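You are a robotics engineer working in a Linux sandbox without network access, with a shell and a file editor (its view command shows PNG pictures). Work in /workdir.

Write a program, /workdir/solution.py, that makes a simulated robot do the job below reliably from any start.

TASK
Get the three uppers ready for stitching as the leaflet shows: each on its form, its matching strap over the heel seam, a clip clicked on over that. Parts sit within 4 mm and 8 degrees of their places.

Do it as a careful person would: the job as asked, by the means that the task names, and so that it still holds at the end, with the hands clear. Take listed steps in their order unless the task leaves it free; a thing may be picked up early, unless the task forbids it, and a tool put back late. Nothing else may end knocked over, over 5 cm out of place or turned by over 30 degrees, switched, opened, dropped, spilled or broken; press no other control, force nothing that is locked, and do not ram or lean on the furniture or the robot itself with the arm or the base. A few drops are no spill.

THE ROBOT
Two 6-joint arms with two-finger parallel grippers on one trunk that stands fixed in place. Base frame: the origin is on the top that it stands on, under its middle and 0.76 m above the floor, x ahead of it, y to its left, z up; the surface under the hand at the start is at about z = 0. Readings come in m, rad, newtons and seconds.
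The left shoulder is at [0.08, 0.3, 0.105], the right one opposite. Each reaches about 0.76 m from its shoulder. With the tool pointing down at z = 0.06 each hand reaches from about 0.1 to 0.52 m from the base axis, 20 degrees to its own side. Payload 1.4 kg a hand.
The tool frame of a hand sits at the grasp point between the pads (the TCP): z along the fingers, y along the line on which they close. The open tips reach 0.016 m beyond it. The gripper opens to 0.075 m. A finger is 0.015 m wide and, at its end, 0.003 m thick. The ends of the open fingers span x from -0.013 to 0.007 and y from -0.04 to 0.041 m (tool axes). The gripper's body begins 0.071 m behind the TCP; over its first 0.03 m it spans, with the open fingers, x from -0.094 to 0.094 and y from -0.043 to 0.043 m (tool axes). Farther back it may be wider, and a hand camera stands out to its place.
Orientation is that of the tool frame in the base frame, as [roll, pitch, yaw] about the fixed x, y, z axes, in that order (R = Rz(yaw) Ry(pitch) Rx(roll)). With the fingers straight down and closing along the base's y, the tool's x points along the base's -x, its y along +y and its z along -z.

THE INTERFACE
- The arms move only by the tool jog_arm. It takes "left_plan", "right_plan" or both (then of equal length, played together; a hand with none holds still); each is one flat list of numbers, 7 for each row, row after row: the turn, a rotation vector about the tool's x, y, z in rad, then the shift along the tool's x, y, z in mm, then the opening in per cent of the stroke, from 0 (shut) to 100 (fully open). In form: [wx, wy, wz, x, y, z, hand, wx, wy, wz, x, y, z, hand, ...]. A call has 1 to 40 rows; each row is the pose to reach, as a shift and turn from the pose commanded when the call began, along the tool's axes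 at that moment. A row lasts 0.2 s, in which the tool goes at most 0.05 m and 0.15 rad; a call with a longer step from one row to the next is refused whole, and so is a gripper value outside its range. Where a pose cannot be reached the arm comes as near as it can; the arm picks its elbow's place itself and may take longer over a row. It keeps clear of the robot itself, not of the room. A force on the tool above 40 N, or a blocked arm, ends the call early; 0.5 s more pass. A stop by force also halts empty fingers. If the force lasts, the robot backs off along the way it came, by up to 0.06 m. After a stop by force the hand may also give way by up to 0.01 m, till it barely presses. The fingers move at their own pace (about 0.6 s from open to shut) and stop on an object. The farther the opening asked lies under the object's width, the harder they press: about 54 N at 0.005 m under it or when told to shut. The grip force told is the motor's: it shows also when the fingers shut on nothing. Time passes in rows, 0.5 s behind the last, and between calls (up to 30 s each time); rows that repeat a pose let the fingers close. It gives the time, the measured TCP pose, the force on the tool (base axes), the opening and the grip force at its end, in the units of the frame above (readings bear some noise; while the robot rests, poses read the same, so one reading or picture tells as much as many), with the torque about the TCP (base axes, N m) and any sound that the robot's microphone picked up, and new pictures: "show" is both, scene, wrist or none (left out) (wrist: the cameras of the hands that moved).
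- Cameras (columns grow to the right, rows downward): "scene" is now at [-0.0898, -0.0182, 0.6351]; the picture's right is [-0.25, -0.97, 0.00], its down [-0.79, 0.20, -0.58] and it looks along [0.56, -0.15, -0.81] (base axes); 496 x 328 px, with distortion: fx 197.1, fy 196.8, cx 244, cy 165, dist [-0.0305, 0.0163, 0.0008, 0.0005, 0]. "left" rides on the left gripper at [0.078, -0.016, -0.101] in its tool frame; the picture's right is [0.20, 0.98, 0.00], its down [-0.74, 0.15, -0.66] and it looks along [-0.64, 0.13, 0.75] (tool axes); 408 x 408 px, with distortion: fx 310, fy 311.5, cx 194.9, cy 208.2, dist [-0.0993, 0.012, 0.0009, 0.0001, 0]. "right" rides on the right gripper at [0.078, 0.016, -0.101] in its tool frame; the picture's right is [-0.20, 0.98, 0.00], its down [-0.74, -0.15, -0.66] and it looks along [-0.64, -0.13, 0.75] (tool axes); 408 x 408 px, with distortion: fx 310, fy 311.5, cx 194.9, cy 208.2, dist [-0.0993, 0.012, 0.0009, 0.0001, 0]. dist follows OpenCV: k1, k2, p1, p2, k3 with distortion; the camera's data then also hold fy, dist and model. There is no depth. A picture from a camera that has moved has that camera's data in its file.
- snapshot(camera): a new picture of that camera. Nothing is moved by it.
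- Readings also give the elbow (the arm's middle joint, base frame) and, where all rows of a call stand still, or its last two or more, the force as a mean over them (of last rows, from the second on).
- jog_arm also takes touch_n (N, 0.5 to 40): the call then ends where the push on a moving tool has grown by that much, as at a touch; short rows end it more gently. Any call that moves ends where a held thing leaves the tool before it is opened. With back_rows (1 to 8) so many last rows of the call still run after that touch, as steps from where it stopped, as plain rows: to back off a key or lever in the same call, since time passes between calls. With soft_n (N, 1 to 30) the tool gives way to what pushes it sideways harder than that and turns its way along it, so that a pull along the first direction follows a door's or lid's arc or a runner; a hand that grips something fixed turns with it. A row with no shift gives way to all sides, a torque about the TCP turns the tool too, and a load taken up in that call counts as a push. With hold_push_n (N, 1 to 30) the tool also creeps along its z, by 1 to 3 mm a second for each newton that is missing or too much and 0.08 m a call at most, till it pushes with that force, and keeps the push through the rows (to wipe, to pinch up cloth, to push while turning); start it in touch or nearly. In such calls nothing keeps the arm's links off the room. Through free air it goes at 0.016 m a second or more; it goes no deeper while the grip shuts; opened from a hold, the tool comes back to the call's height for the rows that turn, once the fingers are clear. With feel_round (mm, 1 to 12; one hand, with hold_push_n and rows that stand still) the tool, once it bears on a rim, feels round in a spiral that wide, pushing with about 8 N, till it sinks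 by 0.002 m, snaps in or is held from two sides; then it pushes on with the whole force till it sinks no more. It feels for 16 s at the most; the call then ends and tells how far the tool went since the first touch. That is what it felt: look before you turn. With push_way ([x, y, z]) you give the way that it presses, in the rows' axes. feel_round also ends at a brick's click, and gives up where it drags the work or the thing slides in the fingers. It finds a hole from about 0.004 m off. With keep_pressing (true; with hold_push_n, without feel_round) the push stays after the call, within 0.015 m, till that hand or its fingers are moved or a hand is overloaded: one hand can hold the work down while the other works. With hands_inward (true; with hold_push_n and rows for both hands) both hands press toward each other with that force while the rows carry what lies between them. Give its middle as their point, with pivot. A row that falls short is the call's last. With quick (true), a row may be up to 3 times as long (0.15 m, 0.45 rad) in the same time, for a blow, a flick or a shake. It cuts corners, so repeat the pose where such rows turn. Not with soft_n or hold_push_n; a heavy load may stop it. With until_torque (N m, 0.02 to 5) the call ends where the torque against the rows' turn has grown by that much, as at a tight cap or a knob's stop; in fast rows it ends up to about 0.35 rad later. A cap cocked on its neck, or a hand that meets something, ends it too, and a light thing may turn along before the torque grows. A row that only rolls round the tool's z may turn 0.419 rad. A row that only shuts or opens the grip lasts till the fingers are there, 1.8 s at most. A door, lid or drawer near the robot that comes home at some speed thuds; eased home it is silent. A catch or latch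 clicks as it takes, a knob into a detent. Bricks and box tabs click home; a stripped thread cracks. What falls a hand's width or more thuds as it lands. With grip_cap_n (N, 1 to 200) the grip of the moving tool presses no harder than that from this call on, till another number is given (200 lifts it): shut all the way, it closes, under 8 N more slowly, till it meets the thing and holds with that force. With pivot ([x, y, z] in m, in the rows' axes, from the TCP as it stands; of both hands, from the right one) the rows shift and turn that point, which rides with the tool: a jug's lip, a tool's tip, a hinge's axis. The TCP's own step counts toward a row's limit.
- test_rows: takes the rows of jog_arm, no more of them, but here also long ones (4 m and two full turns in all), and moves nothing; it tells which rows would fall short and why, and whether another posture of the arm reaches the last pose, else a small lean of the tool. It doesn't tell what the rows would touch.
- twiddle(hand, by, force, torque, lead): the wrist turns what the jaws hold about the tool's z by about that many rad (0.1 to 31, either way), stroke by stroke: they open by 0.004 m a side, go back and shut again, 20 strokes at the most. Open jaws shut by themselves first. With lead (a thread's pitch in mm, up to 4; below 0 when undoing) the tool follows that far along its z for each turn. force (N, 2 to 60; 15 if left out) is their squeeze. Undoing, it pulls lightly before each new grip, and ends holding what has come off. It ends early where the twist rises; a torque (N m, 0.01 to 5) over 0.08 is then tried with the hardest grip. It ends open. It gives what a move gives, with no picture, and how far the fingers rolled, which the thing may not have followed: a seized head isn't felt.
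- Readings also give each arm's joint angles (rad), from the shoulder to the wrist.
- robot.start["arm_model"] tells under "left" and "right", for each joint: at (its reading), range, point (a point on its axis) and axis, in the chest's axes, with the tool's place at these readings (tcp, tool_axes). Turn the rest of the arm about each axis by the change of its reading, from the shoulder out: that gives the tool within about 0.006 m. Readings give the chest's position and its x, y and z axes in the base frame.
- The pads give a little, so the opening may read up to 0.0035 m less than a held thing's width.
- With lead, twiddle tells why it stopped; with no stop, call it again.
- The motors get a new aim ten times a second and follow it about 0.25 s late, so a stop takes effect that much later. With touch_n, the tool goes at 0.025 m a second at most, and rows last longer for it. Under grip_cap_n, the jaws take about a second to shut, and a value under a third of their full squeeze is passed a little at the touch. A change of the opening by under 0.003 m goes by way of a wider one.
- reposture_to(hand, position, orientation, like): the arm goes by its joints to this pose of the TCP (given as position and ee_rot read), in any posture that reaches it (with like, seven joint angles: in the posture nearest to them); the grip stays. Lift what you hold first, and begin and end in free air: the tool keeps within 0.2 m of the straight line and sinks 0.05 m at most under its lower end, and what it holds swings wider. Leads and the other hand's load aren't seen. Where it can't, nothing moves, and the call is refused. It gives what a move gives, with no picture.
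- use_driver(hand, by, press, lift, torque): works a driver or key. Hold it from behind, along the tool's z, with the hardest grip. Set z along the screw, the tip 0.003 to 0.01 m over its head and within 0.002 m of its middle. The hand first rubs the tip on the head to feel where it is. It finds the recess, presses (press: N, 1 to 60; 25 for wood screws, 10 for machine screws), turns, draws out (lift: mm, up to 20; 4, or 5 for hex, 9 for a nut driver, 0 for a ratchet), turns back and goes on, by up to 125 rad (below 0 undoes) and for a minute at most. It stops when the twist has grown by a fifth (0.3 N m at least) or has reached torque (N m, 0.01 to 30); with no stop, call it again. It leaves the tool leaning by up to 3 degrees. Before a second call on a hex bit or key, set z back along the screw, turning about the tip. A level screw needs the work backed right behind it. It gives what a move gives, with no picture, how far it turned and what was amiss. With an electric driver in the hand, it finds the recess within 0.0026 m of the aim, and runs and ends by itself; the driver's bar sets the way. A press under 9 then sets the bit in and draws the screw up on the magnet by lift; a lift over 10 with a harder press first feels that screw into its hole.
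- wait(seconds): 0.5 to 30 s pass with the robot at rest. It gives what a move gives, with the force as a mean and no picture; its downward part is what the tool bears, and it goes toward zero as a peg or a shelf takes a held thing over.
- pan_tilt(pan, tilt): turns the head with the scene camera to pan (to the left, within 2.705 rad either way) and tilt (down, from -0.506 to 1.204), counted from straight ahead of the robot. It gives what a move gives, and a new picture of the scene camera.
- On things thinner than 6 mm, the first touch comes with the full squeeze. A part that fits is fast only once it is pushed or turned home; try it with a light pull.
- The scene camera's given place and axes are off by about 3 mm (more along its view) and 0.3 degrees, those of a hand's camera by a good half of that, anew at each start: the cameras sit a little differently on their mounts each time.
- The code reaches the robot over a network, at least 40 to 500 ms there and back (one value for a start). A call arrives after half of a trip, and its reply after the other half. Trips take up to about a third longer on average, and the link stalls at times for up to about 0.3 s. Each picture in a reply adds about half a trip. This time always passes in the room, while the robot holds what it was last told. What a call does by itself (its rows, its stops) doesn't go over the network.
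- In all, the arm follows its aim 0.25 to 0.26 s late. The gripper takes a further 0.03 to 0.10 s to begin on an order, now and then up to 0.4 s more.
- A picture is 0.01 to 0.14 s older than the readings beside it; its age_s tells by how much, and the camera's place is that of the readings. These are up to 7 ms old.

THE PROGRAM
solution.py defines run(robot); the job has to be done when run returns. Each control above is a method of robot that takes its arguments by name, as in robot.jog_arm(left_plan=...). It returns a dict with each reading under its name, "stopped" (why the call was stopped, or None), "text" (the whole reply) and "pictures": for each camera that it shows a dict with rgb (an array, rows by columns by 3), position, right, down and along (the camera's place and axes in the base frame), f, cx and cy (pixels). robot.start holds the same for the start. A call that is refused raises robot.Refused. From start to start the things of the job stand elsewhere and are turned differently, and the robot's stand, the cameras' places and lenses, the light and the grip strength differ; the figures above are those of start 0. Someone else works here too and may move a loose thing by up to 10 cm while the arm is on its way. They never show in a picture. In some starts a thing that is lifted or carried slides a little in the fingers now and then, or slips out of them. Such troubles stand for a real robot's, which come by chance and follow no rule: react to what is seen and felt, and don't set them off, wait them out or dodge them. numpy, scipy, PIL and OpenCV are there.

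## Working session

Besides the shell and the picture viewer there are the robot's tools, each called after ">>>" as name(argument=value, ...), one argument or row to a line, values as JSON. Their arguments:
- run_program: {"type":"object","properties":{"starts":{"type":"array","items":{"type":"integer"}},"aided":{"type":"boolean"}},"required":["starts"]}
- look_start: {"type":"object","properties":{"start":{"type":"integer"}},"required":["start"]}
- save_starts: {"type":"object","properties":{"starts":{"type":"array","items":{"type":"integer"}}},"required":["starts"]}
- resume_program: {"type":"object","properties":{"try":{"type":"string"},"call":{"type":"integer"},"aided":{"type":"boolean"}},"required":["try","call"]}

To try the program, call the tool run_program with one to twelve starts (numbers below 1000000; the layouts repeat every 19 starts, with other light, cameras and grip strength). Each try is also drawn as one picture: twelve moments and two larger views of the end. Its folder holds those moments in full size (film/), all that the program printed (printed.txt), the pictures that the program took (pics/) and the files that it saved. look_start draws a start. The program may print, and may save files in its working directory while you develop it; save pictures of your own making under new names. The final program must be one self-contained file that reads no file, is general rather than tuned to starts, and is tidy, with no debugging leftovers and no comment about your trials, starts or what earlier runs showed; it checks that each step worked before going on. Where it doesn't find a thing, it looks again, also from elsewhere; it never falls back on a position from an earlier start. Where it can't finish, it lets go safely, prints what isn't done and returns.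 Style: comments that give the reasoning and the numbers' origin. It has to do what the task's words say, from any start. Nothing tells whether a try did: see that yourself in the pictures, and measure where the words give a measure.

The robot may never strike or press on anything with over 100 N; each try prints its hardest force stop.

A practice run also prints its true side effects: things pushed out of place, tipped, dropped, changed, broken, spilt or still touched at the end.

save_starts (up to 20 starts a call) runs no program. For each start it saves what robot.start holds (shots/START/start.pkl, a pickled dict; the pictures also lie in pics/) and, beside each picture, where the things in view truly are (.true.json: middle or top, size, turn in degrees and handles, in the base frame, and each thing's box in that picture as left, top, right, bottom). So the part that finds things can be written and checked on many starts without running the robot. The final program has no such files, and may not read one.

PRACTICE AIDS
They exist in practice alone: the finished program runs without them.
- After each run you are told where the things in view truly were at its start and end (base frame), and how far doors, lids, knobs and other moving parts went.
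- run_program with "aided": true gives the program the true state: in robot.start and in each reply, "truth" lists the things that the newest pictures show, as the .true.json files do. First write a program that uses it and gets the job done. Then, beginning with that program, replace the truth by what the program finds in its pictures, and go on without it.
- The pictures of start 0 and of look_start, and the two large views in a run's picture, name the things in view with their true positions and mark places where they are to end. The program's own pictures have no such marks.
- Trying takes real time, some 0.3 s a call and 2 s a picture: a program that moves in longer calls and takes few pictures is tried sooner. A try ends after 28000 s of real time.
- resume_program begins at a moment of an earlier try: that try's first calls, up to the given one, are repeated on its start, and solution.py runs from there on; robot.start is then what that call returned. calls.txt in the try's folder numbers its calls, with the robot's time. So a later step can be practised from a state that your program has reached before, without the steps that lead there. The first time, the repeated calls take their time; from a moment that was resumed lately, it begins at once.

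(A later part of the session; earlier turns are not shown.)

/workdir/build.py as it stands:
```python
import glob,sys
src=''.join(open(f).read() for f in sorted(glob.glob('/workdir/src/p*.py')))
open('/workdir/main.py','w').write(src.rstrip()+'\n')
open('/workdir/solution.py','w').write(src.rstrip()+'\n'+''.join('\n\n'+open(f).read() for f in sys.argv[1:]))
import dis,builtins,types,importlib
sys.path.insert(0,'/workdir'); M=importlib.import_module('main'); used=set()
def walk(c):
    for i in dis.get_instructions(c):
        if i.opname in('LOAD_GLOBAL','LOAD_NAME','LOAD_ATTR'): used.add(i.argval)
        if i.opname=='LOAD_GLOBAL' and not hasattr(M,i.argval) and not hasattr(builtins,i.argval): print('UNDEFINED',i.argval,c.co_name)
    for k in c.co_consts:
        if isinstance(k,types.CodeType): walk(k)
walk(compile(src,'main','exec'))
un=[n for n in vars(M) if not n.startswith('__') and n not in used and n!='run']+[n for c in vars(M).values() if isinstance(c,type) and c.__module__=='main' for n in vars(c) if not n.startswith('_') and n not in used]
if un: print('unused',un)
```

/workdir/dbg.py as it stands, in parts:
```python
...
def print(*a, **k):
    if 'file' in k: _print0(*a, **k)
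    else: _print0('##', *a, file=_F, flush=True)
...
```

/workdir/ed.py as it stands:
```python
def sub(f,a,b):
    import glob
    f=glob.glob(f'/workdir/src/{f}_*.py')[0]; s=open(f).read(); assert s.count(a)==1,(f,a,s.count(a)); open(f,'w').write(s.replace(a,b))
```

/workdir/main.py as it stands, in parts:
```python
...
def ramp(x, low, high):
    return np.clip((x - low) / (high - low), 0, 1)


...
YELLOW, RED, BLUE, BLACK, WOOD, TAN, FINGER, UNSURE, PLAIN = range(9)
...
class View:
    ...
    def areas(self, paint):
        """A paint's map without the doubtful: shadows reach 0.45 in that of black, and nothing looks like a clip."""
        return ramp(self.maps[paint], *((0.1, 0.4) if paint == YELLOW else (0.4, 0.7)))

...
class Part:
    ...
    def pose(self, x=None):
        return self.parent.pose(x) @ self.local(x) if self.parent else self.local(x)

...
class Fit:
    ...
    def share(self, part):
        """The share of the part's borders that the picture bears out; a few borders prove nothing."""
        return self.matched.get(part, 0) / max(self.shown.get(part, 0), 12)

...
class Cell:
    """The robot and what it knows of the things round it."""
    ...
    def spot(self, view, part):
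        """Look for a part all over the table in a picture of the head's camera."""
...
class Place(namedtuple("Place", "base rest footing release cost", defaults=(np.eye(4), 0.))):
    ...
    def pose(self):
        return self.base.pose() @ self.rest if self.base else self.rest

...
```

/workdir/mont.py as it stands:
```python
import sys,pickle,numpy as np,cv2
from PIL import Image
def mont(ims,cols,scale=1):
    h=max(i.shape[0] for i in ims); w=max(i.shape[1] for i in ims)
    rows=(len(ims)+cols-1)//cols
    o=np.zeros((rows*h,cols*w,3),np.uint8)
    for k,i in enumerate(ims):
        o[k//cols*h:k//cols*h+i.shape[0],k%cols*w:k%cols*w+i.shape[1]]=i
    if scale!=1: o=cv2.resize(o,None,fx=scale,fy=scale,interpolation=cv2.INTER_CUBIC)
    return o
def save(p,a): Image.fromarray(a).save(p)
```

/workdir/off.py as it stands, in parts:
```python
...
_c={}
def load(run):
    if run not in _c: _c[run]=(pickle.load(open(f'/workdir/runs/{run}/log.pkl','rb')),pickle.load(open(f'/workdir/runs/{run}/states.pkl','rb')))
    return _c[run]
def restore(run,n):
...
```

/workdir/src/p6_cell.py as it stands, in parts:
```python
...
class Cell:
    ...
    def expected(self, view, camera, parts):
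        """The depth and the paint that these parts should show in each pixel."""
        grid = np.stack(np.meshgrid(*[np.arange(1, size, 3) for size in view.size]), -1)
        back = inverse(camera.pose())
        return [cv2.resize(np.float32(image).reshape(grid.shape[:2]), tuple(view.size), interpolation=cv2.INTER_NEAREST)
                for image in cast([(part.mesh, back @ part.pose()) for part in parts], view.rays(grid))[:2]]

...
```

```bash
cd /workdir; cat src/p8_watch.py src/p9_job.py
```

```text
# --------------------------------------------------------------------------------- watching

def along(reach):
    """Shifts along the edge that a part hangs on, so many mm to either side."""
    return np.outer(np.arange(-reach, reach + 1) * MM, [1, 0, 0])


def middle(part):
    return moved(part.pose(), part.mesh.middle)


def bearings(point, aside):
    """Yaws (degrees) for a look at a point: about so far aside from the right arm's line to it."""
    x, y, _ = point - SHOULDER["right"]
    return np.arctan2(y, x) / DEG + aside + np.array([0, -20, 20, -45, 45, -90, 90, 180])


class Watch:
    """Keeps the belief true with the hands' cameras."""

    def __init__(self, cell):
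        self.cell, self.right = cell, cell.arms["right"]
        self.sweeps = Counter()

    def calibrate(self):
        """Views of the bolted board from several sides reveal the right arm's errors."""
        cell, arm, board = self.cell, self.right, self.cell.board
        board.loosen(spread(4, 4, 0.1, 0.05, 0.05, 0.5))
        arm.opening, seen = STROKE, 0
        for yaw, x, y in [(90, 0, -0.05), (130, 0.06, -0.04), (175, 0.06, -0.06), (60, -0.12, -0.05),
                          (5, -0.05, -0.05), (50, 0.02, -0.1)]:
            arm.travel(board.pose() @ shift(x, y, 0.13) @ pointing(yaw, 12))
            cell.snap(arm)
            poses = [board.pose() @ turn(Z, angle * DEG) for angle in range(-9, 10, 3)]
            seen += (seen and not cell.look(arm, board, again=True)
                     or cell.search(cell.view, arm.camera, board, [Guess(None, None, poses, grid_of(0.04, 0.04))]))
        if seen < 3:
            board.lose()
            raise Trouble("the hand's camera does not see the board")

    def hooks(self, part, T):
        """How a strap or clip may hang that was at pose T or right above: the same way round, moved along its edge."""
        # The holder's slots are 47 mm apart; a heel's rim curves away 5 mm from its seam.
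        return [Guess(place.base, ON_EDGE, [place.rest], along(5 if place.base.kind else 20)) for place in berths(self.cell, part)
                if np.linalg.norm((place.pose() - T)[:2, 3]) < 0.04 and apart(place.pose(), T)[1] < 1]

    def guesses(self, part, spot):
        """How a big part may rest near a spot: on its form, level, or leaning on something."""
        guesses = [Guess(place.base, place.footing, [place.rest], along(0))
                   for place in berths(self.cell, part) if np.linalg.norm(place.pose()[:3, 3] - spot) < 0.05]
        relief = Relief(self.cell.others(part))
        height, shifts = float(spot[2] + relief.sunk(spot[None], relief.exact)), grid_of(0.06, 0.06)

        def poses(height, tilts):
            return [resting(part, shift(*spot) @ turn(Z, yaw * DEG) @ turn(Y, tilt * DEG) @ shift(*-part.mesh.middle), height)
                    for yaw in np.arange(0, 360, 7.5) for tilt in tilts]

        guesses += [Guess(None, ON_TABLE, poses(level, [0]), shifts) for level in {0., height}]
        return guesses + ([Guess(None, ASTRAY, poses(height, [-15, 15]), shifts)] if part.kind else [])

    def refind(self, arm, part):
        """Search the last picture round where a part was."""
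        guesses = self.guesses(part, middle(part)) if part.big else self.hooks(part, part.pose())
        if not self.cell.search(self.cell.view, arm.camera, part, guesses):
            part.lose()
            raise Trouble(f"the {part.name} is not where it was")

    def locate(self, arm, part):
        """Make sure in a new picture where a part is that the hand is about to take, and what it rests on."""
        expected, things = part.pose(), [thing for thing in part.lineage()[::-1] if thing is not self.cell.board]
        for thing in things:
            thing.loosen()
        missing = self.cell.look(arm, *things)
        for thing in things:
            if thing in missing and thing.sigma is not FALLEN:  # that may lie out of sight; the grip will tell
                self.refind(arm, thing)
        if any(apart(expected, part.pose()) > [0.025, 15 * DEG]):
            raise Trouble(f"the {part.name} has moved")

    def check_hold(self, arm, base=None):
        """See how the held part sits in the fingers, and where the thing is that it goes on."""
        cell, part = self.cell, arm.held
        bases = [] if base in (None, cell.board) else [base]
        for thing in [part] + bases:
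            thing.loosen()
        missing = cell.look(arm, part, *bases, lenient=[part, *bases])
        if part in missing:  # it slides down between the pads and swings about them
            poses = [shift(z=0.01) @ turn(Y, angle * DEG) @ shift(z=-0.01) @ part.local() for angle in range(-30, 31, 6)]
            slides = np.outer(np.arange(-0.6, 0.1, 0.02) * np.ptp(part.mesh.points[:, 2]), [0, 0, 1])
            if not cell.search(cell.view, arm.camera, part, [Guess(arm.tool, part.sigma, poses, slides)]):
                raise Trouble(f"the {part.name} is not seen in the fingers")
        part.sigma = part.kind.slip
        for thing in bases + (cell.riders(base) if base in cell.uppers.values() else []):
            if thing in missing:
                self.refind(arm, thing)
                raise Trouble(f"the {thing.name} has moved")

    def inspect(self, upper):
        """Look at an upper on its form and at what hangs on its heel; if in doubt, from other sides too."""
        cell, arm, seat = self.cell, self.right, seat_of(self.cell, upper)
        doubtful = [upper] + cell.riders(upper)
        covered = [cell.straps[upper.paint]] if any(thing.kind is CLIP_KIND for thing in doubtful) else []
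        # From the side a strap stands out against the background; from a little behind, the form's tag shows too.
        for yaws in [(20, 160, 90), (160, 20, 90), (65, 115, 90)]:
            if doubtful and arm.gaze((seat.pose() @ HOOK[upper.paint])[:3, 3], 0.17, heading(seat.pose()) / DEG + np.array(yaws)):
                for thing in doubtful:  # with more freedom, a missing strap would be fitted to the heel itself
                    thing.loosen(ON_EDGE if thing.kind is STRAP_KIND else LET_GO)
                missing = cell.look(arm, *doubtful, lenient=covered)
                doubtful = [thing for thing in doubtful if thing in missing]
        for rider in cell.riders(upper):
            rider.sigma = ON_EDGE
        if seat.holds(upper):
            upper.put(cell.board, levelled(upper.local(), BOARD_TOP * MM), ON_FORM)
        for thing in doubtful:
            self.refind(arm, thing)

    def survey_holder(self, wanted):
        """See which way the holder faces and where these parts hang, from more sides if the fingers hide one."""
        cell, arm, holder = self.cell, self.right, self.cell.holder
        views = [holder.pose() @ turn(Z, side * DEG) @ shift(-0.04, 0, 0.12) @ pointing(0, 10) for side in range(-150, 180, 60)]
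        arm.opening = STROKE
        for T in sorted(views, key=lambda T: -arm.margin(arm.within_reach(T)))[:3]:
            wanted = [part for part in wanted if not part.known()]
            if wanted:
                arm.travel(T)
                cell.look(arm)
                self.refind(arm, holder)
            for part in wanted:
                cell.search(cell.view, arm.camera, part, [Guess(holder, ON_EDGE, STRAP_SLOTS, along(20))]
                            if part.lost_at is None else self.hooks(part, part.lost_at))

    def revisit(self, part):
        """A strap or clip that was lost right over an edge may still hang there."""
        for base, sigma, (rest,), _ in self.hooks(part, part.lost_at)[:1]:
            if base is self.cell.holder:
                self.survey_holder([part])
            else:
                part.put(base, rest, sigma)
                with contextlib.suppress(Trouble):
                    self.inspect(base)

    def identify(self, part, spot):
        """Search two close pictures round a spot for a big part; the second looks across what the first has shown."""
        cell, arm, yaws = self.cell, self.right, bearings(spot, 0)
        for _ in range(2):
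            part.parent = part.anchor = None
            if not arm.gaze(spot, 0.25, yaws):
                return False
            cell.look(arm)
            if not cell.search(cell.view, arm.camera, part, self.guesses(part, spot)):
                return False
            spot, yaws = middle(part), heading(part.pose()) / DEG + np.array([20, -20, 160, -160, 50, -50, 130, -130])
        return True

    def pinpoint(self, part, spot):
        """Work out how a fallen strap or clip lies near a spot, from a picture from above and three from the sides."""
        cell, arm, sights = self.cell, self.right, []
        for aside, lean in [(90, -20), (100, 5), (0, 5), (-100, 5)]:
            if arm.gaze(spot, 0.21, bearings(spot, aside), lean):
                cell.look(arm)
                if not sights:
                    near = [blob for blob in cell.blobs(cell.view, arm.camera, part, 6) if np.linalg.norm(blob - spot) < 0.05]
                    if not near:
                        return False
                    spot = near[0]
                sights.append(cell.sight(cell.view, arm.camera, part))
        if not any(one.back[2, :3] @ other.back[2, :3] < np.cos(20 * DEG) for one, other in itertools.combinations(sights, 2)):
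            return False  # views so much alike tell no depth
        relief = Relief(cell.others(part))
        T, support = likeliest(sights, part, spot, relief)
        points = moved(T, part.mesh.points)
        # In mm², a part in the open gets 200 to 500, one against its own colour about 110.  And it must rest on something.
        if support < 70 or relief.sunk(points, relief.widened) < -8 * MM:
            return False
        part.put(None, up(T, max(relief.sunk(points, relief.narrowed), 0)), FALLEN)
        return True

    def sweep(self, part):
        """Go over the table with the right hand's camera, outward from where the part was; each time from another side."""
        cell, arm, tried = self.cell, self.right, []
        aside, lean = [(90, -15), (0, 5), (-90, 5)][self.sweeps[part] % 3]
        last = (cell.board if part.big else cell.holder).pose() if part.lost_at is None else part.lost_at
        # A small part hardly bounces farther than 0.15 m, and someone may move it by 0.1 m more.
        origin, reach = last[:3, 3] * [1, 1, 0], 1 if part.big else 0.25 + 0.05 * self.sweeps[part]
        for point in [origin] + sorted(bench(cell, 0.14), key=lambda point: np.linalg.norm(point - origin)):
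            if np.linalg.norm(point - origin) < reach and arm.gaze(point, 0.29, bearings(point, aside), lean):
                cell.look(arm)
                blobs = [spot for spot in cell.blobs(cell.view, arm.camera, part, 24 if part.big else 6)
                         if np.linalg.norm(spot - origin) < reach and all(np.linalg.norm(spot - old) > 0.025 for old in tried)]
                for spot in blobs[:2]:
                    tried.append(spot)
                    if (self.identify if part.big else self.pinpoint)(part, spot):
                        return
        self.sweeps[part] += 1
        raise Trouble(f"the {part.name} is nowhere to be seen")

    def seek(self, part):
        """Find a part that is not known, or the thing that it rests on."""
        part = part.lineage()[-1]
        if part.big:
            self.cell.find(part)
        elif part.lost_at is None:
            self.survey_holder([strap for strap in self.cell.straps.values() if strap.lost_at is None])
        else:
            self.revisit(part)
        if not part.known():
            self.sweep(part)


# ---------------------------------------------------------------------------------- the job

class Job:
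    TRIES = 24  # searches and moves that one step may take, stops on the way and failed ones included

    def __init__(self, robot):
        self.cell = Cell(robot)
        self.watch = Watch(self.cell)
        self.calibrated = self.reviewed = False
        self.fast = set()  # the clips that have clicked on
        self.failed = {part: [] for part in self.cell.things}  # grips that did not work out
        self.errands = []  # parts that must be moved out of the way first, and where to
        self.fumbles = 0  # troubles since the held part was taken

    # -- taking and putting

    def take(self, arm, part, grip):
        cell, kind, fallen = self.cell, part.kind, part.sigma is FALLEN
        first, second = (0.07, 0.03) if fallen else kind.hovers  # it may lie between things that are 55 mm high

        def goal(height=0.):
            T = part.pose() @ grip.pose
            return up(T, height + min(Relief(cell.others(part)).lift(T, grip), kind.give))

        for other in set(cell.arms.values()) - {arm}:
            other.park()
        arm.opening = grip.opening
        arm.travel(goal(first))
        self.watch.locate(arm, part)
        self.failed[part].append(grip)  # till it has worked
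        for height in (first, second)[not fallen:]:
            arm.settle(arm.within_reach(goal(height)), 1.5 * MM)
        self.watch.locate(arm, part)
        stride = 3.5 * MM if fallen else second / 4
        left = arm.lower(goal(), stride, 9 * MM)
        if left > stride:
            raise Trouble(f"the fingers met something {left / MM:.0f} mm before the {part.name}")
        if part.big:
            self.watch.locate(arm, part)
        if not fallen:  # there the fingertips may stand on the table
            arm.settle(goal(), 1.5 * MM if part.big else 0.9 * MM)
        before = arm.tool.pose()
        arm.grip(0)
        if abs(arm.width / grip.span - 1) > 0.3:
            width = arm.width
            arm.grip(grip.opening)
            raise Trouble(f"the fingers closed to {width / MM:.1f} mm on the {part.name}")
        # The pads centre the part and turn it flat against them.  How far a slanted one rolls is uncertain,
        # and so is whether a jerk of the hand, of up to 4 mm, came before they had hold or after.
        origin = Place(part.parent, part.local(), part.sigma)
        errors = np.array([gap(T, part.pose() @ grip.pose) for T in (before, arm.tool.pose())]) * [1, 0, 1, 0, 1, 0]
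        roll = apart(grip.pose, grip.hold)[1] * np.array([0, 0.03, 0, 0.8, 0, 0.2])
        arm.held, arm.grasp, self.fumbles = part, grip, 0
        part.put(arm.tool, step(errors.mean(0)) @ inverse(grip.hold), np.linalg.norm([kind.slip, roll, errors.std(0)], axis=0))
        if not self.lift_off(arm, origin.base):
            self.let_go(arm, origin)
            self.watch.inspect(origin.base)
            raise Trouble(f"the {origin.base.name} came along with the {part.name}")
        self.fast.discard(part)
        if fallen:
            arm.rise(0.075 - kind.approach[0][0])
        self.watch.check_hold(arm)
        self.failed[part].clear()

    def lift_off(self, arm, base):
        """Raise the held part and tell whether it came free.  If a heel comes along, both go down again."""
        start, height = arm.tool.pose(), arm.held.kind.approach[0][0]
        if base and base.kind is UPPER_KIND:
            arm.draw_up(0.027, base.pose()[:3, 1])  # 5 mm more than a strap's short leg
            base.loosen()
            if base in self.cell.look(arm, base):
                arm.lower(start, 3 * MM)
                return False
            height -= 0.027
        arm.rise(height)
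        return True

    def put(self, arm, place):
        cell, part, kind = self.cell, arm.held, arm.held.kind
        pressed, clicks = kind is CLIP_KIND and place.base in cell.uppers.values(), cell.clicks

        def goal(height=0., back=0.):
            return up(place.pose() @ shift(y=-back) @ place.release @ inverse(part.local()), height)

        arm.travel(goal(*kind.approach[0]))
        if place.base:  # the table is found by touch alone
            self.watch.check_hold(arm, place.base)
            for offsets in kind.approach[1:]:
                arm.settle(arm.within_reach(goal(*offsets)), 0.8 * MM)
                self.watch.check_hold(arm, place.base)
            arm.settle(goal(*kind.approach[-1]), 0.8 * MM)
        lift = Relief(cell.others(part)).lift(goal(), arm.grasp)
        if lift > kind.fall or arm.margin(goal()) < -JOINT_MARGIN:
            raise Trouble(f"the {part.name} has slid too far in the fingers")
        if pressed:  # a clip clicks at about 5 N; it gets up to 16
            arm.lower(goal(-4 * MM), kind.stride, 18 * MM)
            home = cell.clicks > clicks
        else:  # the others fall the last bit
            home = arm.lower(goal(max(lift, 0.5 * MM)), kind.stride) < 6 * MM or not place.base
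        if not home and self.lift_off(arm, place.base):  # what holds against a pull is home too
            part.sigma = LET_GO
            raise Trouble(f"the {part.name} did not go home")
        if pressed:
            self.fast.add(part)
        self.let_go(arm, place)

    def let_go(self, arm, place):
        part, arm.held = arm.held, None
        part.put(place.base, place.rest, place.footing)
        arm.grip(arm.grasp.opening)
        if place.footing is FALLEN:  # it topples as it is let go, so it must be looked for
            part.lose()
        arm.rise(0.05 if part.big else 0.03)

    def put_away(self, arm):
        """Free the hand: hang the part up or, if it keeps giving trouble, set it on the table as it is held."""
        cell, part = self.cell, arm.held
        places = spots(cell, part, part.kind.rests + [part.pose() @ shift(*inverse(part.pose())[:3, 3])])
        self.put(arm, Planner(cell, part).next_move(places + (perches(cell, part) if self.fumbles < 3 else []))[2])

    # -- the steps

    def goals(self, part, upper):
        if part is upper:
            return [seat_of(self.cell, upper)]
        # An upper may sit 1.5 mm to one side on its form.  The strap goes halfway between its seam and the
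        # form's middle, and the clip halfway between the seam and the strap, so that each is close to both.
        hook = HOOK[upper.paint]
        if part.kind is STRAP_KIND:
            return [Place(upper, hook @ shift(gap(upper.local() @ hook, SEAT[upper.paint] @ hook)[X] / 2), ON_EDGE)]
        seat = hook @ shift(*gap(hook, self.cell.straps[upper.paint].local())[:2] / 2) @ CLIP_SEAT
        return [Place(upper, seat @ turn(Z, way), ON_EDGE) for way in (0, np.pi)]

    def advance(self, part, goals, check):
        """Do what is due next to get the part to one of the places that `goals` lists, and then `check`."""
        self.reviewed = False
        arm = next((arm for arm in self.cell.arms.values() if arm.held), None)
        if arm and (arm.held is not part or self.fumbles >= 3):
            self.put_away(arm)
        elif not part.known():
            self.watch.seek(part)
        else:
            places = goals()
            if not arm:
                try:
                    if len(self.failed[part]) >= 2 and self.make_room(part):
                        return
                    arm, grip, _ = Planner(self.cell, part).next_move(places, self.failed[part])
                except Trouble:
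                    self.make_room(part)
                    raise
                self.take(arm, part, grip)
            place = Planner(self.cell, part).next_move(places)[2]
            self.put(arm, place)
            if any(place is goal for goal in places):
                check()

    def make_room(self, part):
        """For a part that has fallen into or against an upper: plan to set that aside and get the part off the board."""
        cell = self.cell
        near = {upper: np.linalg.norm(moved(upper.pose(), upper.mesh.points) - middle(part), axis=1).min()
                for upper in cell.uppers.values() if upper.parent is cell.board}
        if part.sigma is not FALLEN or min(near.values(), default=1) > 0.11:  # so far the hand's body reaches
            return False
        upper = min(near, key=near.get)
        self.errands = [(upper, lambda: spots(cell, upper, upper.kind.rests)),
                        (part, lambda: perches(cell, part) + spots(cell, part, part.kind.rests))]
        self.failed[part].clear()
        part.lose()  # it may roll when the upper is gone
        return True

    def step(self, text, part, upper):
        return text, functools.partial(self.advance, part, lambda: self.goals(part, upper), lambda: self.watch.inspect(upper))

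    def prepare(self):
        cell = self.cell
        cell.find(cell.board, cell.holder, *cell.uppers.values())
        if not cell.board.known():
            raise Trouble("the head's camera does not see the board")
        self.watch.calibrate()
        self.calibrated = True

    def review(self):
        for upper in self.cell.uppers.values():
            self.watch.inspect(upper)
        self.reviewed = True

    def open_steps(self):
        """What is left to do, in the leaflet's order: a text and an action for each step."""
        cell = self.cell
        if not self.calibrated:
            yield "finding the board", self.prepare
        if not cell.holder.known():
            yield "finding the holder", functools.partial(self.watch.seek, cell.holder)
        for part, goals in self.errands:
            yield f"the {part.name} out of the way", functools.partial(self.advance, part, goals, lambda: self.errands.pop(0))
        for paint in (BLACK, BLUE, RED):  # black first: that clears the table beside the board
            upper = cell.uppers[paint]
            if not seat_of(cell, upper).holds(upper):
                yield self.step(f"the {upper.name} on its form", upper, upper)
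        bare = [upper for upper in cell.uppers.values() if not self.fast & set(cell.riders(upper))]
        for upper in bare:  # red first: its strap may need a stop on a free heel
            strap = cell.straps[upper.paint]
            if not Place(upper, HOOK[upper.paint], ON_EDGE).holds(strap):
                yield self.step(f"the {strap.name} over its seam", strap, upper)
        for upper in bare:
            free = [clip for clip in cell.clips if clip not in self.fast or clip.parent not in cell.uppers.values()]
            clip = max(free, key=lambda clip: clip.parent is not cell.holder)  # one that is on its way comes first
            yield self.step(f"a clip on the {upper.name}", clip, upper)
        if not self.reviewed:
            yield "the last look at all three", self.review

    def attempt(self, action):
        """Run an action; after trouble, draw the hands up."""
        try:
            action()
        except Trouble as trouble:
            print(f"Trouble: {trouble}.")
            self.fumbles += 1
            for part in self.cell.things:
                if part.sigma is FALLEN:  # the fingers may have shoved it
                    part.lose()
            for arm in self.cell.arms.values():
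                if arm.tool.pose()[2, 3] < 0.11:
                    with contextlib.suppress(Trouble):
                        arm.rise(0.04)

    def work(self):
        tries = Counter()
        for text, action in iter(lambda: next(self.open_steps(), None), None):
            tries[text] += 1
            if tries[text] > self.TRIES:
                return
            self.attempt(action)

    def finish(self):
        for arm in self.cell.arms.values():
            for _ in range(5):
                if arm.held:
                    self.attempt(functools.partial(self.put_away, arm))
            self.attempt(arm.park)
        left = ([text for text, _ in self.open_steps()]
                or [f"the {strap.name} is not seen under its clip" for strap in self.cell.straps.values() if not strap.known()])
        print(f"Not done: {'; '.join(left)}." if left else "All three uppers are ready for stitching.")


def run(robot):
    job = Job(robot)
    try:
        job.work()
    finally:
        job.finish()
```

```bash
cd /workdir; cat off.py; cat dbg.py; cat drop.py; ls; cat dryall.sh ev.sh ev2.sh
```

```text
"""Restore the state before a fit of a run: cell, view, camera, subjects = restore(run, n)."""
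import pickle,numpy as np,cv2,types
import main as M
from main import *
from PIL import Image
from mont import mont,save
np.set_printoptions(precision=1, suppress=True, linewidth=200)
U=np.array([1e3,1e3,1e3,57.3,57.3,57.3])
PARTS=[]
_p=Part.__init__
def _pi(s,*a,**k): _p(s,*a,**k); PARTS.append(s)
Part.__init__=_pi
_c={}
def load(run):
    if run not in _c: _c[run]=(pickle.load(open(f'/workdir/runs/{run}/log.pkl','rb')),pickle.load(open(f'/workdir/runs/{run}/states.pkl','rb')))
    return _c[run]
def restore(run,n):
    (start,log),states=load(run); st=states[n]; PARTS.clear()
    cell=Cell(types.SimpleNamespace(start=start))
    cell.belief.x=st['x'].copy(); cell.belief.P=st['P'].astype(float)
    for p,(par,anc,sig) in zip(PARTS,st['parts']): p.parent=None if par is None else PARTS[par]; p.anchor=anc; p.sigma=next((s for s in (ON_EDGE,ON_FORM,ON_TABLE,FALLEN,ASTRAY) if (s==sig).all()),sig)
    for s,(j,w,h) in st['arms'].items():
        a=cell.arms[s]; a.tool.joints=j; a.width=w; a.held=None if h is None else PARTS[h]; a.fingers.mesh=fingers_mesh(w); a.reading=chain(s,j)[-1]
    cam=PARTS[st['camera']]; name=cam.name.split()[0].replace('head','scene')
    pic=next(r['pictures'][name] for _,_,r in log[:st['call']][::-1] if name in (r.get('pictures') or {}))
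    pic=dict(pic,rgb=cv2.imdecode(pic['rgb'],1)); cell.shade.mesh=POLE+cell.arms['right'].outline(1)+cell.arms['left'].outline(1)
    view=cell.view=cell.overview(pic) if name=='scene' else View(pic)
    return cell,view,cam,[PARTS[k] for k in st['subjects']]
def draw(fit,k=2,gamma=0.75,r=13):
    v = fit.view; im = cv2.resize((255*(v.rgb/255)**gamma).astype(np.uint8), None, fx=k, fy=k, interpolation=cv2.INTER_CUBIC)
    for part, o in zip(fit.subjects, fit.outlines):
        T = inverse(fit.camera.pose(fit.x)) @ part.pose(fit.x); uv = v.pixel(moved(T, o.points)); e = abs(o.misses(T)[0])
        for u, m, c, s in zip(uv, e, o.clear, o.sure):
            cv2.circle(im, tuple(np.round(((u+.5)*k-.5)*16).astype(int)), r, (0, 255, 0) if c > 0.3 and m < 1 else (255, 0, 255) if s else (0,255,255), -1, cv2.LINE_AA, 4)
    return im[::-1, ::-1].copy() if 'head' not in fit.camera.name else im
def crop(fit,part,k=5,half=70,**kw):
    im=draw(fit,k,**kw); T=inverse(fit.camera.pose(fit.x))@part.pose(fit.x)
    c=fit.view.size-1-fit.view.pixel(moved(T,part.mesh.points.mean(0))); c=np.clip(c,half,fit.view.size-half).astype(int)
    return im[(c[1]-half)*k:(c[1]+half)*k,(c[0]-half)*k:(c[0]+half)*k]

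def render(cell,view,cam,parts=None,k=2):
    """The picture with the believed outlines."""
    im=cv2.resize((255*(view.rgb/255)**0.75).astype(np.uint8),None,fx=k,fy=k,interpolation=cv2.INTER_CUBIC)
    things=[t for t in cell.things+cam.blinds if t.known()]; items=[(t.mesh,inverse(cam.pose())@t.pose()) for t in things]
    for n,t in enumerate(things):
        if t in cam.blinds or (parts and t not in parts): continue
        for u in Outline(view,items,n).found: cv2.circle(im,tuple(np.round(((u+.5)*k-.5)*16).astype(int)),12,(0,255,0),-1,cv2.LINE_AA,4)
    return im[::-1,::-1].copy() if 'head' not in cam.name else im
if __name__=='__main__':
    import sys
    ims=[]
    for n in sys.argv[2:]:
        cell,view,cam,subs=restore(sys.argv[1],int(n))
        im=draw(cell.fit(view,cam,subs),r=11) if all(s.known() for s in subs) else render(cell,view,cam)
        im=cv2.resize(im,None,fx=.75,fy=.75,interpolation=cv2.INTER_AREA); cv2.putText(im,n,(5,20),0,.6,(255,255,0),2); ims.append(cv2.copyMakeBorder(im,0,612-im.shape[0],0,max(612-im.shape[1],0),0)[:,:612])
    c=min(3,len(ims)); ims+=[ims[0]*0]*(-len(ims)%c)
    Image.fromarray(np.vstack([np.hstack(ims[i:i+c]) for i in range(0,len(ims),c)])).save('/workdir/v/a.png')
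# ---- development only
import pickle as _pk, time as _tm, traceback as _tb
np.set_printoptions(precision=1, suppress=True, linewidth=200)
_LOG, _N, _U = [], [0], np.array([1e3, 1e3, 1e3, 57.3, 57.3, 57.3])
_F = open('trace.txt', 'w')
def _t(*a): print(*a, file=_F, flush=True)
_PARTS, _STATES = [], {}
def gname(part, g):
    z, x, y = g.hold[:3, 2], g.hold[:3, 0], g.hold[:3, 1]
    if part.kind is UPPER_KIND:
        z, x = g.pose[:3, 2], g.pose[:3, 0]
        return f'{"h" if x[1]<0 else "t"}{np.arcsin(-np.sign(x[1])*z[1])/DEG:.0f}'+(f's{np.arcsin(z[0])/DEG:.0f}' if abs(z[0])>.01 else '')
    if abs(y[2]) > .9: return f'E{np.arctan2(-z[0], z[1])/DEG:.0f}' + (f'r{gap(g.hold, g.pose)[5]/DEG:.0f}' if apart(g.hold, g.pose)[1] > .1 else '')
    yaw = np.arctan2(-y[0], y[1]); z = turn(Z, -yaw)[:3, :3] @ z; d = gap(g.hold, g.pose)[3:]/DEG
    return f'{"AWBV"[round(yaw/DEG/90)%4]}{np.arctan2(z[0], -z[2])/DEG:.0f}' + (f'r{d[2]:.0f}s{d[0]:.0f}' if g.opening-g.span < .01399 or abs(d).max() > 1 else '') + ('low' if moved(g.hold, [1.4*MM, 0, .011])[2] < (-.01 if part.kind is STRAP_KIND else 0) else '')
def _wrap(cls, name):
    def deco(f):
        old = getattr(cls, name); setattr(cls, name, lambda self, *a, **k: f(old, self, *a, **k))
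    return deco
@_wrap(Part, '__init__')
def _(old, self, *a, **k): old(self, *a, **k); _PARTS.append(self)
def _ix(p): return None if p is None else _PARTS.index(p)
def _state(self, camera, subjects):
    _N[0] += 1
    _STATES[_N[0]] = dict(x=self.belief.x.copy(), P=self.belief.P.astype(np.float32), parts=[(_ix(p.parent), p.anchor, p.sigma) for p in _PARTS], call=len(_LOG),
        arms={s: (a.tool.joints, a.width, _ix(a.held)) for s, a in self.arms.items()}, camera=_ix(camera), subjects=[_ix(p) for p in subjects])
_IN = [None]
@_wrap(Cell, 'fit')
def _(old, self, view, camera, subjects, start=None):
    f = old(self, view, camera, subjects, start)
    if _IN[0] is not None: _IN[0].append(f'{f.matched[subjects[0]]}/{f.shown[subjects[0]]}'); return f
    _state(self, camera, subjects)
    _t(f'  fit{_N[0]} c{len(_LOG)}', ' '.join(f'{p.name}:{f.matched[p]}/{f.shown[p]}' for p in subjects), 'cam', gap(camera.pose(), camera.pose(f.x))*_U)
    return f
@_wrap(Cell, 'search')
def _(old, self, view, camera, part, guesses):
    _state(self, camera, [part]); _IN[0] = []; t = _tm.process_time()
    try: ok = old(self, view, camera, part, guesses)
    finally: fits, _IN[0] = _IN[0], None
    _t(f'  search{_N[0]} c{len(_LOG)} {part.name} {ok} {_tm.process_time()-t:.0f}s', *fits, *([part.parent and part.parent.name, gap(np.eye(4), part.pose())*_U, 'sig', part.sigma[2]*1e3] if ok else []))
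    return ok
def _pack(r):
    r = dict(r)
    if r.get('pictures'): r['pictures'] = {n: dict(p, rgb=cv2.imencode('.png', p['rgb'])[1]) for n, p in r['pictures'].items()}
    return r
@_wrap(Cell, 'call')
def _(old, self, control, **k):
    r = old(self, control, **k); _LOG.append((control, k, _pack(r)))
    odd = [l for l in r['text'].split('\n') if not l.startswith(('left_', 'right_', 'chest', 'head', 'time', 'right joints', 'left joints'))]
    if control == 'jog_arm':
        s = 'right' if 'right_plan' in k else 'left'; a = self.arms[s]
        _t(f'c{len(_LOG)} t{r["time"]:.0f} {s[0]} n{len(k[s+"_plan"])//7}', a.tool.pose()[:3, 3]*1e3, 'F', a.force, f'w{a.width*1e3:.1f}', *odd)
    elif odd and control != 'snapshot': _t(control, *odd)
    return r
@_wrap(Cell, '__init__')
def _(old, self, robot): old(self, robot); globals()['_CELL'] = self
@_wrap(Job, 'take')
def _(old, self, arm, part, g):
    print('take', part.name, arm.side, gname(part, g), 'from', part.parent and part.parent.name, gap(np.eye(4), part.pose())*_U)
    old(self, arm, part, g)
@_wrap(Job, 'put')
def _(old, self, arm, place):
    print('put', arm.held.name, 'on', place.base and place.base.name, gap(np.eye(4), place.pose())*_U, 'tilt', round(np.arcsin(place.release[0, 2])/DEG)); old(self, arm, place)
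@_wrap(Job, 'let_go')
def _(old, self, arm, place):
    print('let go', arm.held.name, 'off', gap(place.pose() @ place.release, arm.held.pose())*_U); old(self, arm, place)
@_wrap(Watch, 'check_hold')
def _(old, self, arm, base=None):
    old(self, arm, base); print('hold', arm.held.name, gap(inverse(arm.grasp.hold), arm.held.local())*_U)
@_wrap(Watch, 'inspect')
def _(old, self, upper):
    old(self, upper)
    print('inspect', upper.name, gap(SEAT[upper.paint], upper.local())*_U if upper.parent else 'astray', *[x for r in self.cell.riders(upper) for x in (r.name, gap(HOOK[upper.paint], r.local())*_U)])
_print0 = print
def print(*a, **k):
    if 'file' in k: _print0(*a, **k)
    else: _print0('##', *a, file=_F, flush=True)
_run0 = run
def run(robot):
    t = _tm.process_time()
    try: _run0(robot)
    except Exception: _print0(_tb.format_exc().strip().split('\n')[-1]); print('\n'.join(l for l in _tb.format_exc().split('\n') if '^^' not in l and '~~' not in l)[-900:])
    _print0(*[l.strip()[3:].replace('Trouble: the ', '')[:70] for l in open('trace.txt') if l.startswith(('## Trouble', '## Not', '## All'))][-6:], sep=' | ')
    for p in _CELL.things:
        if p.known(): _t('END', p.name, p.pose()[:3, 3]*1e3, round(heading(p.pose())/DEG, 1), p.parent and p.parent.name)
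    _t('arm', _CELL.belief.x[_CELL.arms['right'].tool.slots][12:]/DEG)
    print('calls', len(_LOG), 'cpu', round(_tm.process_time()-t), 'time', _CELL.reply['time'])
    _pk.dump((_pack(robot.start), _LOG), open('log.pkl', 'wb')); _pk.dump(_STATES, open('states.pkl', 'wb'))
# ---- development only: lets carried small parts go at a random moment
_RNG = np.random.default_rng(int(_tm.time() * 1e3) % 2**31)
_DROPS = {}
_KINDS, _SHARE = (STRAP_KIND, CLIP_KIND), 0.75
@_wrap(Job, 'put')
def _(old, self, arm, place):
    part = arm.held
    if part not in _DROPS and part.kind in _KINDS:
        _DROPS[part] = _RNG.random() if _RNG.random() < _SHARE else None
    old(self, arm, place)
@_wrap(Cell, 'call')
def _(old, self, control, **k):
    for s, arm in self.arms.items():
        if s + '_plan' in k and _DROPS.get(arm.held) is not None and len(k[s + '_plan']) > 28:
            rows = np.reshape(k[s + '_plan'], (-1, 7)); n = int(np.clip((_DROPS[arm.held] * 1.3 - 0.1) * len(rows), 0, len(rows) - 1)); _DROPS[arm.held] = None
            rows = np.vstack([rows[:n + 1], rows[n], rows[n], rows[n], rows[n], rows[n]]); rows[n:n + 3, 6] = 100 * arm.grasp.opening / STROKE
            k[s + '_plan'] = rows.ravel().tolist(); print('FORCED drop', arm.held.name, 'row', n)
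    return old(self, control, **k)
@_wrap(Job, 'open_steps')
def _(old, self):
    for text, action in old(self):
        if text not in _SKIP: yield text, action
_SKIP, _TRIED = set(), Counter()
def _work(self):
    for text, action in iter(lambda: next(self.open_steps(), None), None):
        _TRIED[text] += 1
        if _TRIED[text] > 12: print('Not done GIVEN UP', text); _SKIP.add(text); _TRIED[text] = 0
        else: self.attempt(action)
        if len(_SKIP) > 1: return
Job.work = _work
ba.py
bak
build.py
cache
collect.py
dbg.py
dev.py
drop.py
dry.py
dryall.sh
e1.py
ed.py
errmodel.py
ev.sh
ev2.sh
ex1.py
ex2.py
ex3.py
ex4.py
fall.py
fing_fit.pkl
fing_fit2.pkl
fit_fing.py
fit_fing2.py
fit_holder.py
fit_shape.py
fit_up.py
gr.py
gr2.py
hk.py
holder_fit.pkl
kin.py
lay.py
lib0.py
lib1.py
main.py
mont.py
mv.py
mv2.py
mv3.py
mvshow.py
nog.py
off.py
pickmap.py
pics
prepall.py
reach.py
replay.py
runs
shapes0.py
shapes1.py
shots
show.py
solution.py
src
start0
t.py
t1.py
t10.py
t2.py
t3.py
t4.py
t5.py
t6.py
t7.py
t8.py
t9.py
up_fit.pkl
v
vis.py
export OMP_NUM_THREADS=1 OPENBLAS_NUM_THREADS=1; (python3 dry.py 0 1 2 3 4 5 6 7 8 9 > v/d1.txt 2>&1 &  python3 dry.py 10 11 12 13 14 15 16 17 18 > v/d2.txt 2>&1; wait); cat v/d1.txt v/d2.txt | cut -c1-400 | head -50
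#!/bin/bash
# events of a run prefix: ev.sh 013
for d in runs/$1_start*; do echo "== $d $(grep '## calls' $d/trace.txt)"; grep -n "## Trouble\|## Not\|Error\|stopped\|short\|heard: [^s]\|reach" $d/trace.txt | cut -c1-${2:-150} | head -${3:-8}; done
#!/bin/bash
# recovery story of a run
awk '/FORCED|left the fingers/{on=1} on' runs/$1/trace.txt | grep "^## \(take\|put\|Trouble\|FORCED\|Not\|let\|insp\)\|search" | sed 's/  */ /g; s/## //; s/Trouble: the/!/; s/from where it is to its place//' | uniq -c | sed 's/^ *1 //' | cut -c1-${2:-170}
```

```bash
cd /workdir; cp -r src bak/src025; cat > hs.py <<'E'
"""Head camera searches of runs, repeated with the current main.py: hs.py run-glob"""
import sys,glob,os
from off import *
import main as M
rec=[]
_s=M.scan
def scan2(view,items,shifts,hidden):
    r=_s(view,items,shifts,hidden)
    if len(shifts)==1: rec.append(r[0])
    return r
M.scan=scan2
_f=Cell.fit
def f2(self,*a,**k):
    f=_f(self,*a,**k); rec.append(f'{f.share(f.subjects[0]):.2f}'); return f
Cell.fit=f2
for d in sorted(glob.glob('runs/'+sys.argv[1])):
    run=os.path.basename(d); (start,log),states=load(run)
    for l in open(d+'/trace.txt'):
        if l.startswith('  search'):
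            n=int(l.split()[0][6:]); cell,view,cam,(p,)=restore(run,n)
            if cam is cell.head and p.kind:
                rec.clear(); ok=cell.spot(view,p); was='True' in l
                old=[float(x) for x in l.split('[')[1].split(']')[0].split()][:2] if was else None
                best=sorted(zip(rec[1::2],rec[::2]),reverse=True)
                print(run[-7:],n,p.name[:5],'was',int(was),'now',int(ok),(p.pose()[:2,3]*1e3).round() if ok and (not was or np.hypot(*(p.pose()[:2,3]*1e3-old))>3) else '',' '.join(f'{a:.2f}/{s}' for a,s in best[:1]+best[1:][-1:]),flush=True)
    import off; off._c.clear()
E
python3 hs.py '025_start53' ; python3 - <<'E'
from ed import sub
sub('p3','''        """A paint's map without the doubtful: shadows reach 0.45 in that of black, and nothing looks like a clip."""
        return ramp(self.maps[paint], *((0.1, 0.4) if paint == YELLOW else (0.4, 0.7)))''','''        """A paint's map without the doubtful: shadows reach 0.45 in that of black, and nothing else looks yellow or blue."""
        return ramp(self.maps[paint], *((0.1, 0.4) if paint in (YELLOW, BLUE) else (0.4, 0.7)))''')
E
python3 build.py dbg.py; python3 hs.py '025_start53'
```

```text
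start53 3 red u was 1 now 1  0.40/0.96 0.31/0.65
start53 4 black was 1 now 1  0.50/1.00 0.50/1.00
start53 5 blue  was 1 now 1  0.39/0.93 0.38/0.93
start53 24 blue  was 0 now 0  0.31/0.93 0.31/0.96
start53 25 blue  was 1 now 1  0.50/0.97 0.50/0.97
start53 30 blue  was 0 now 0  0.23/0.93 0.17/0.93
start53 31 blue  was 0 now 0  0.34/0.96 0.34/0.96
start53 32 blue  was 0 now 0  0.23/0.92 0.20/0.92
start53 33 blue  was 0 now 0  
unused ['poses', 'shifts']
start53 3 red u was 1 now 1  0.40/0.96 0.31/0.65
start53 4 black was 1 now 1  0.50/1.00 0.50/1.00
start53 5 blue  was 1 now 1  0.52/0.93 0.52/0.93
start53 24 blue  was 0 now 1 [308. 243.] 0.50/0.96 0.50/0.93
start53 25 blue  was 1 now 1  0.60/0.97 0.60/0.97
start53 30 blue  was 0 now 1 [282. 247.] 0.40/0.93 0.39/0.93
start53 31 blue  was 0 now 1 [282. 246.] 0.57/0.96 0.57/0.96
start53 32 blue  was 0 now 1 [283. 247.] 0.40/0.92 0.38/0.91
start53 33 blue  was 0 now 0  0.08/1.00
```

```bash
cd /workdir; export OMP_NUM_THREADS=1 OPENBLAS_NUM_THREADS=1; (python3 hs.py '023_start*' > v/h1.txt & python3 hs.py '024_start*' > v/h2.txt; wait); cat v/h1.txt v/h2.txt | sed 's/start//; s/ was//; s/ now//' | awk '{printf "%s | ", $0; if (NR%3==0) print ""}'
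```

```text
38 3 red u 1 1  0.37/0.91 0.20/0.71 | 38 4 black 1 1  0.69/1.00 0.05/0.25 | 38 5 blue  0 1 [367. 171.] 0.51/0.88 0.49/0.91 | 
38 7 blue  1 1  0.58/0.95 0.57/0.95 | 39 3 red u 1 1  0.39/1.00 0.31/0.74 | 39 4 black 1 1  0.78/1.00 0.78/1.00 | 
39 5 blue  1 1  0.75/0.98 0.15/0.50 | 39 23 blue  1 1  0.67/0.98 0.13/0.39 | 40 3 red u 0 0  0.30/1.00 0.21/0.15 | 
40 4 black 1 1  0.64/1.00 0.08/0.33 | 40 5 blue  1 1  0.61/0.98 0.17/0.44 | 40 7 red u 1 1  0.73/0.96 0.41/0.64 | 
41 3 red u 0 0  0.35/1.00 0.17/0.58 | 41 4 black 1 1  0.69/1.00 0.68/1.00 | 41 5 blue  1 1  0.60/0.93 0.50/0.93 | 
41 7 red u 1 1  0.68/0.91 0.27/0.59 | 41 17 black 1 1  0.63/1.00 0.62/1.00 | 42 3 red u 1 1  0.59/0.94 0.22/0.67 | 
42 4 black 1 1  0.61/1.00 0.61/1.00 | 42 5 blue  0 1 [310. 165.] 0.52/0.87 0.48/0.93 | 42 7 blue  1 1  0.70/0.96 0.69/0.96 | 
43 3 red u 1 1  0.37/0.95 0.20/0.71 | 43 4 black 1 1  0.59/1.00 0.58/1.00 | 43 5 blue  0 1 [354. 176.] 0.42/0.85 0.39/0.81 | 
43 7 blue  1 1  0.50/0.97 0.49/0.97 | 43 25 blue  0 0  0.22/0.94 | 43 26 blue  0 0   | 
43 27 blue  0 0  0.31/0.83 | 43 28 blue  0 0   | 44 3 red u 1 1  0.48/0.93 0.42/0.77 | 
44 4 black 1 1  0.57/1.00 0.57/1.00 | 44 5 blue  1 1  0.60/0.98 0.56/0.95 | 45 3 red u 1 1  0.60/1.00 0.39/0.77 | 
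45 4 black 1 1  0.72/1.00 0.34/0.67 | 45 5 blue  1 1  0.63/0.89 0.13/0.28 | 46 3 red u 1 1  0.46/1.00 0.32/0.81 | 
46 4 black 1 1  0.68/1.00 0.65/1.00 | 46 5 blue  1 1  0.58/0.94 0.53/0.94 | 47 3 red u 1 1  0.70/0.94 0.46/0.62 | 
47 4 black 1 1  0.69/1.00 0.66/1.00 | 47 5 blue  1 1  0.51/0.96 0.51/0.96 | 48 3 red u 0 0  0.33/1.00 0.20/0.57 | 
48 4 black 1 1  0.68/1.00 -0.04/0.08 | 48 5 blue  0 1 [334. 213.] 0.52/0.85 0.47/0.88 | 48 7 red u 1 1  0.75/0.97 0.47/0.66 | 
48 8 blue  1 1  0.56/0.98 0.56/0.98 | 49 3 red u 0 0   | 49 4 black 1 1  0.65/1.00 0.09/0.50 | 
49 5 blue  1 1  0.51/0.93 0.14/0.17 | 49 6 red u 1 1  0.45/0.95 0.42/0.95 | 50 3 red u 1 1  0.66/0.97 0.44/0.70 | 
50 4 black 1 1  0.64/1.00 0.64/1.00 | 50 5 blue  1 1  0.62/1.00 0.29/0.46 | 51 3 red u 1 1  0.55/0.97 0.41/0.66 | 
51 4 black 1 1  0.64/1.00 0.63/1.00 | 51 5 blue  1 1  0.52/0.96 0.51/0.96 | 52 3 red u 1 1  0.55/0.91 0.12/0.58 | 
52 4 black 1 1  0.68/1.00 -0.11/0.67 | 52 5 blue  1 1  0.60/0.92 0.17/0.23 | 53 3 red u 1 1  0.40/1.00 0.28/0.60 | 
53 4 black 1 1  0.53/1.00 0.49/1.00 | 53 5 blue  1 1  0.52/0.97 0.52/0.97 | 54 3 red u 1 1  0.75/1.00 0.47/0.76 | 
54 4 black 1 1  0.77/1.00 0.76/1.00 | 54 5 blue  1 1  0.71/0.98 0.18/0.31 | 55 3 red u 1 1  0.63/0.95 0.28/0.66 | 
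55 4 black 1 1  0.61/1.00 0.61/1.00 | 55 5 blue  1 1  0.63/0.98 0.63/0.98 | 56 3 red u 0 0  0.26/0.58 0.16/0.08 | 
56 4 black 1 1  0.57/1.00 0.54/1.00 | 56 5 blue  0 1 [209.  74.] 0.51/0.94 0.45/0.97 | 56 7 red u 1 1  0.56/1.00 0.18/0.55 | 
56 8 blue  1 1  0.62/0.97 0.11/0.27 | 
```

```bash
cd /workdir; ls runs | tail -25 | tr '\n' ' '; R=$(ls -d runs/02[34]_start43 | head -1); R=$(basename $R); cat > t.py <<E
from off import *
ims=[]
for n in (25,27):
    cell,view,cam,(p,)=restore('$R',n)
    a=(255*(view.rgb/255)**.7).astype(np.uint8)
    b=np.dstack([view.areas(RED),cell.expected(view,cam,cam.blinds)[1]==FINGER,view.areas(BLUE)])*[255,70,255]
    ims.append(np.hstack([a,b.astype(np.uint8)]))
Image.fromarray(cv2.resize(np.vstack(ims),None,fx=1.4,fy=1.4)).save('v/a.png')
E
python3 t.py
```

```text
021_start20 021_start21 021_start23 022_start12 023_start38 023_start39 023_start40 023_start41 023_start42 023_start43 023_start44 023_start45 023_start46 023_start47 024_start48 024_start49 024_start50 024_start51 024_start52 024_start53 024_start54 024_start55 024_start56 025_start49 025_start53 
```

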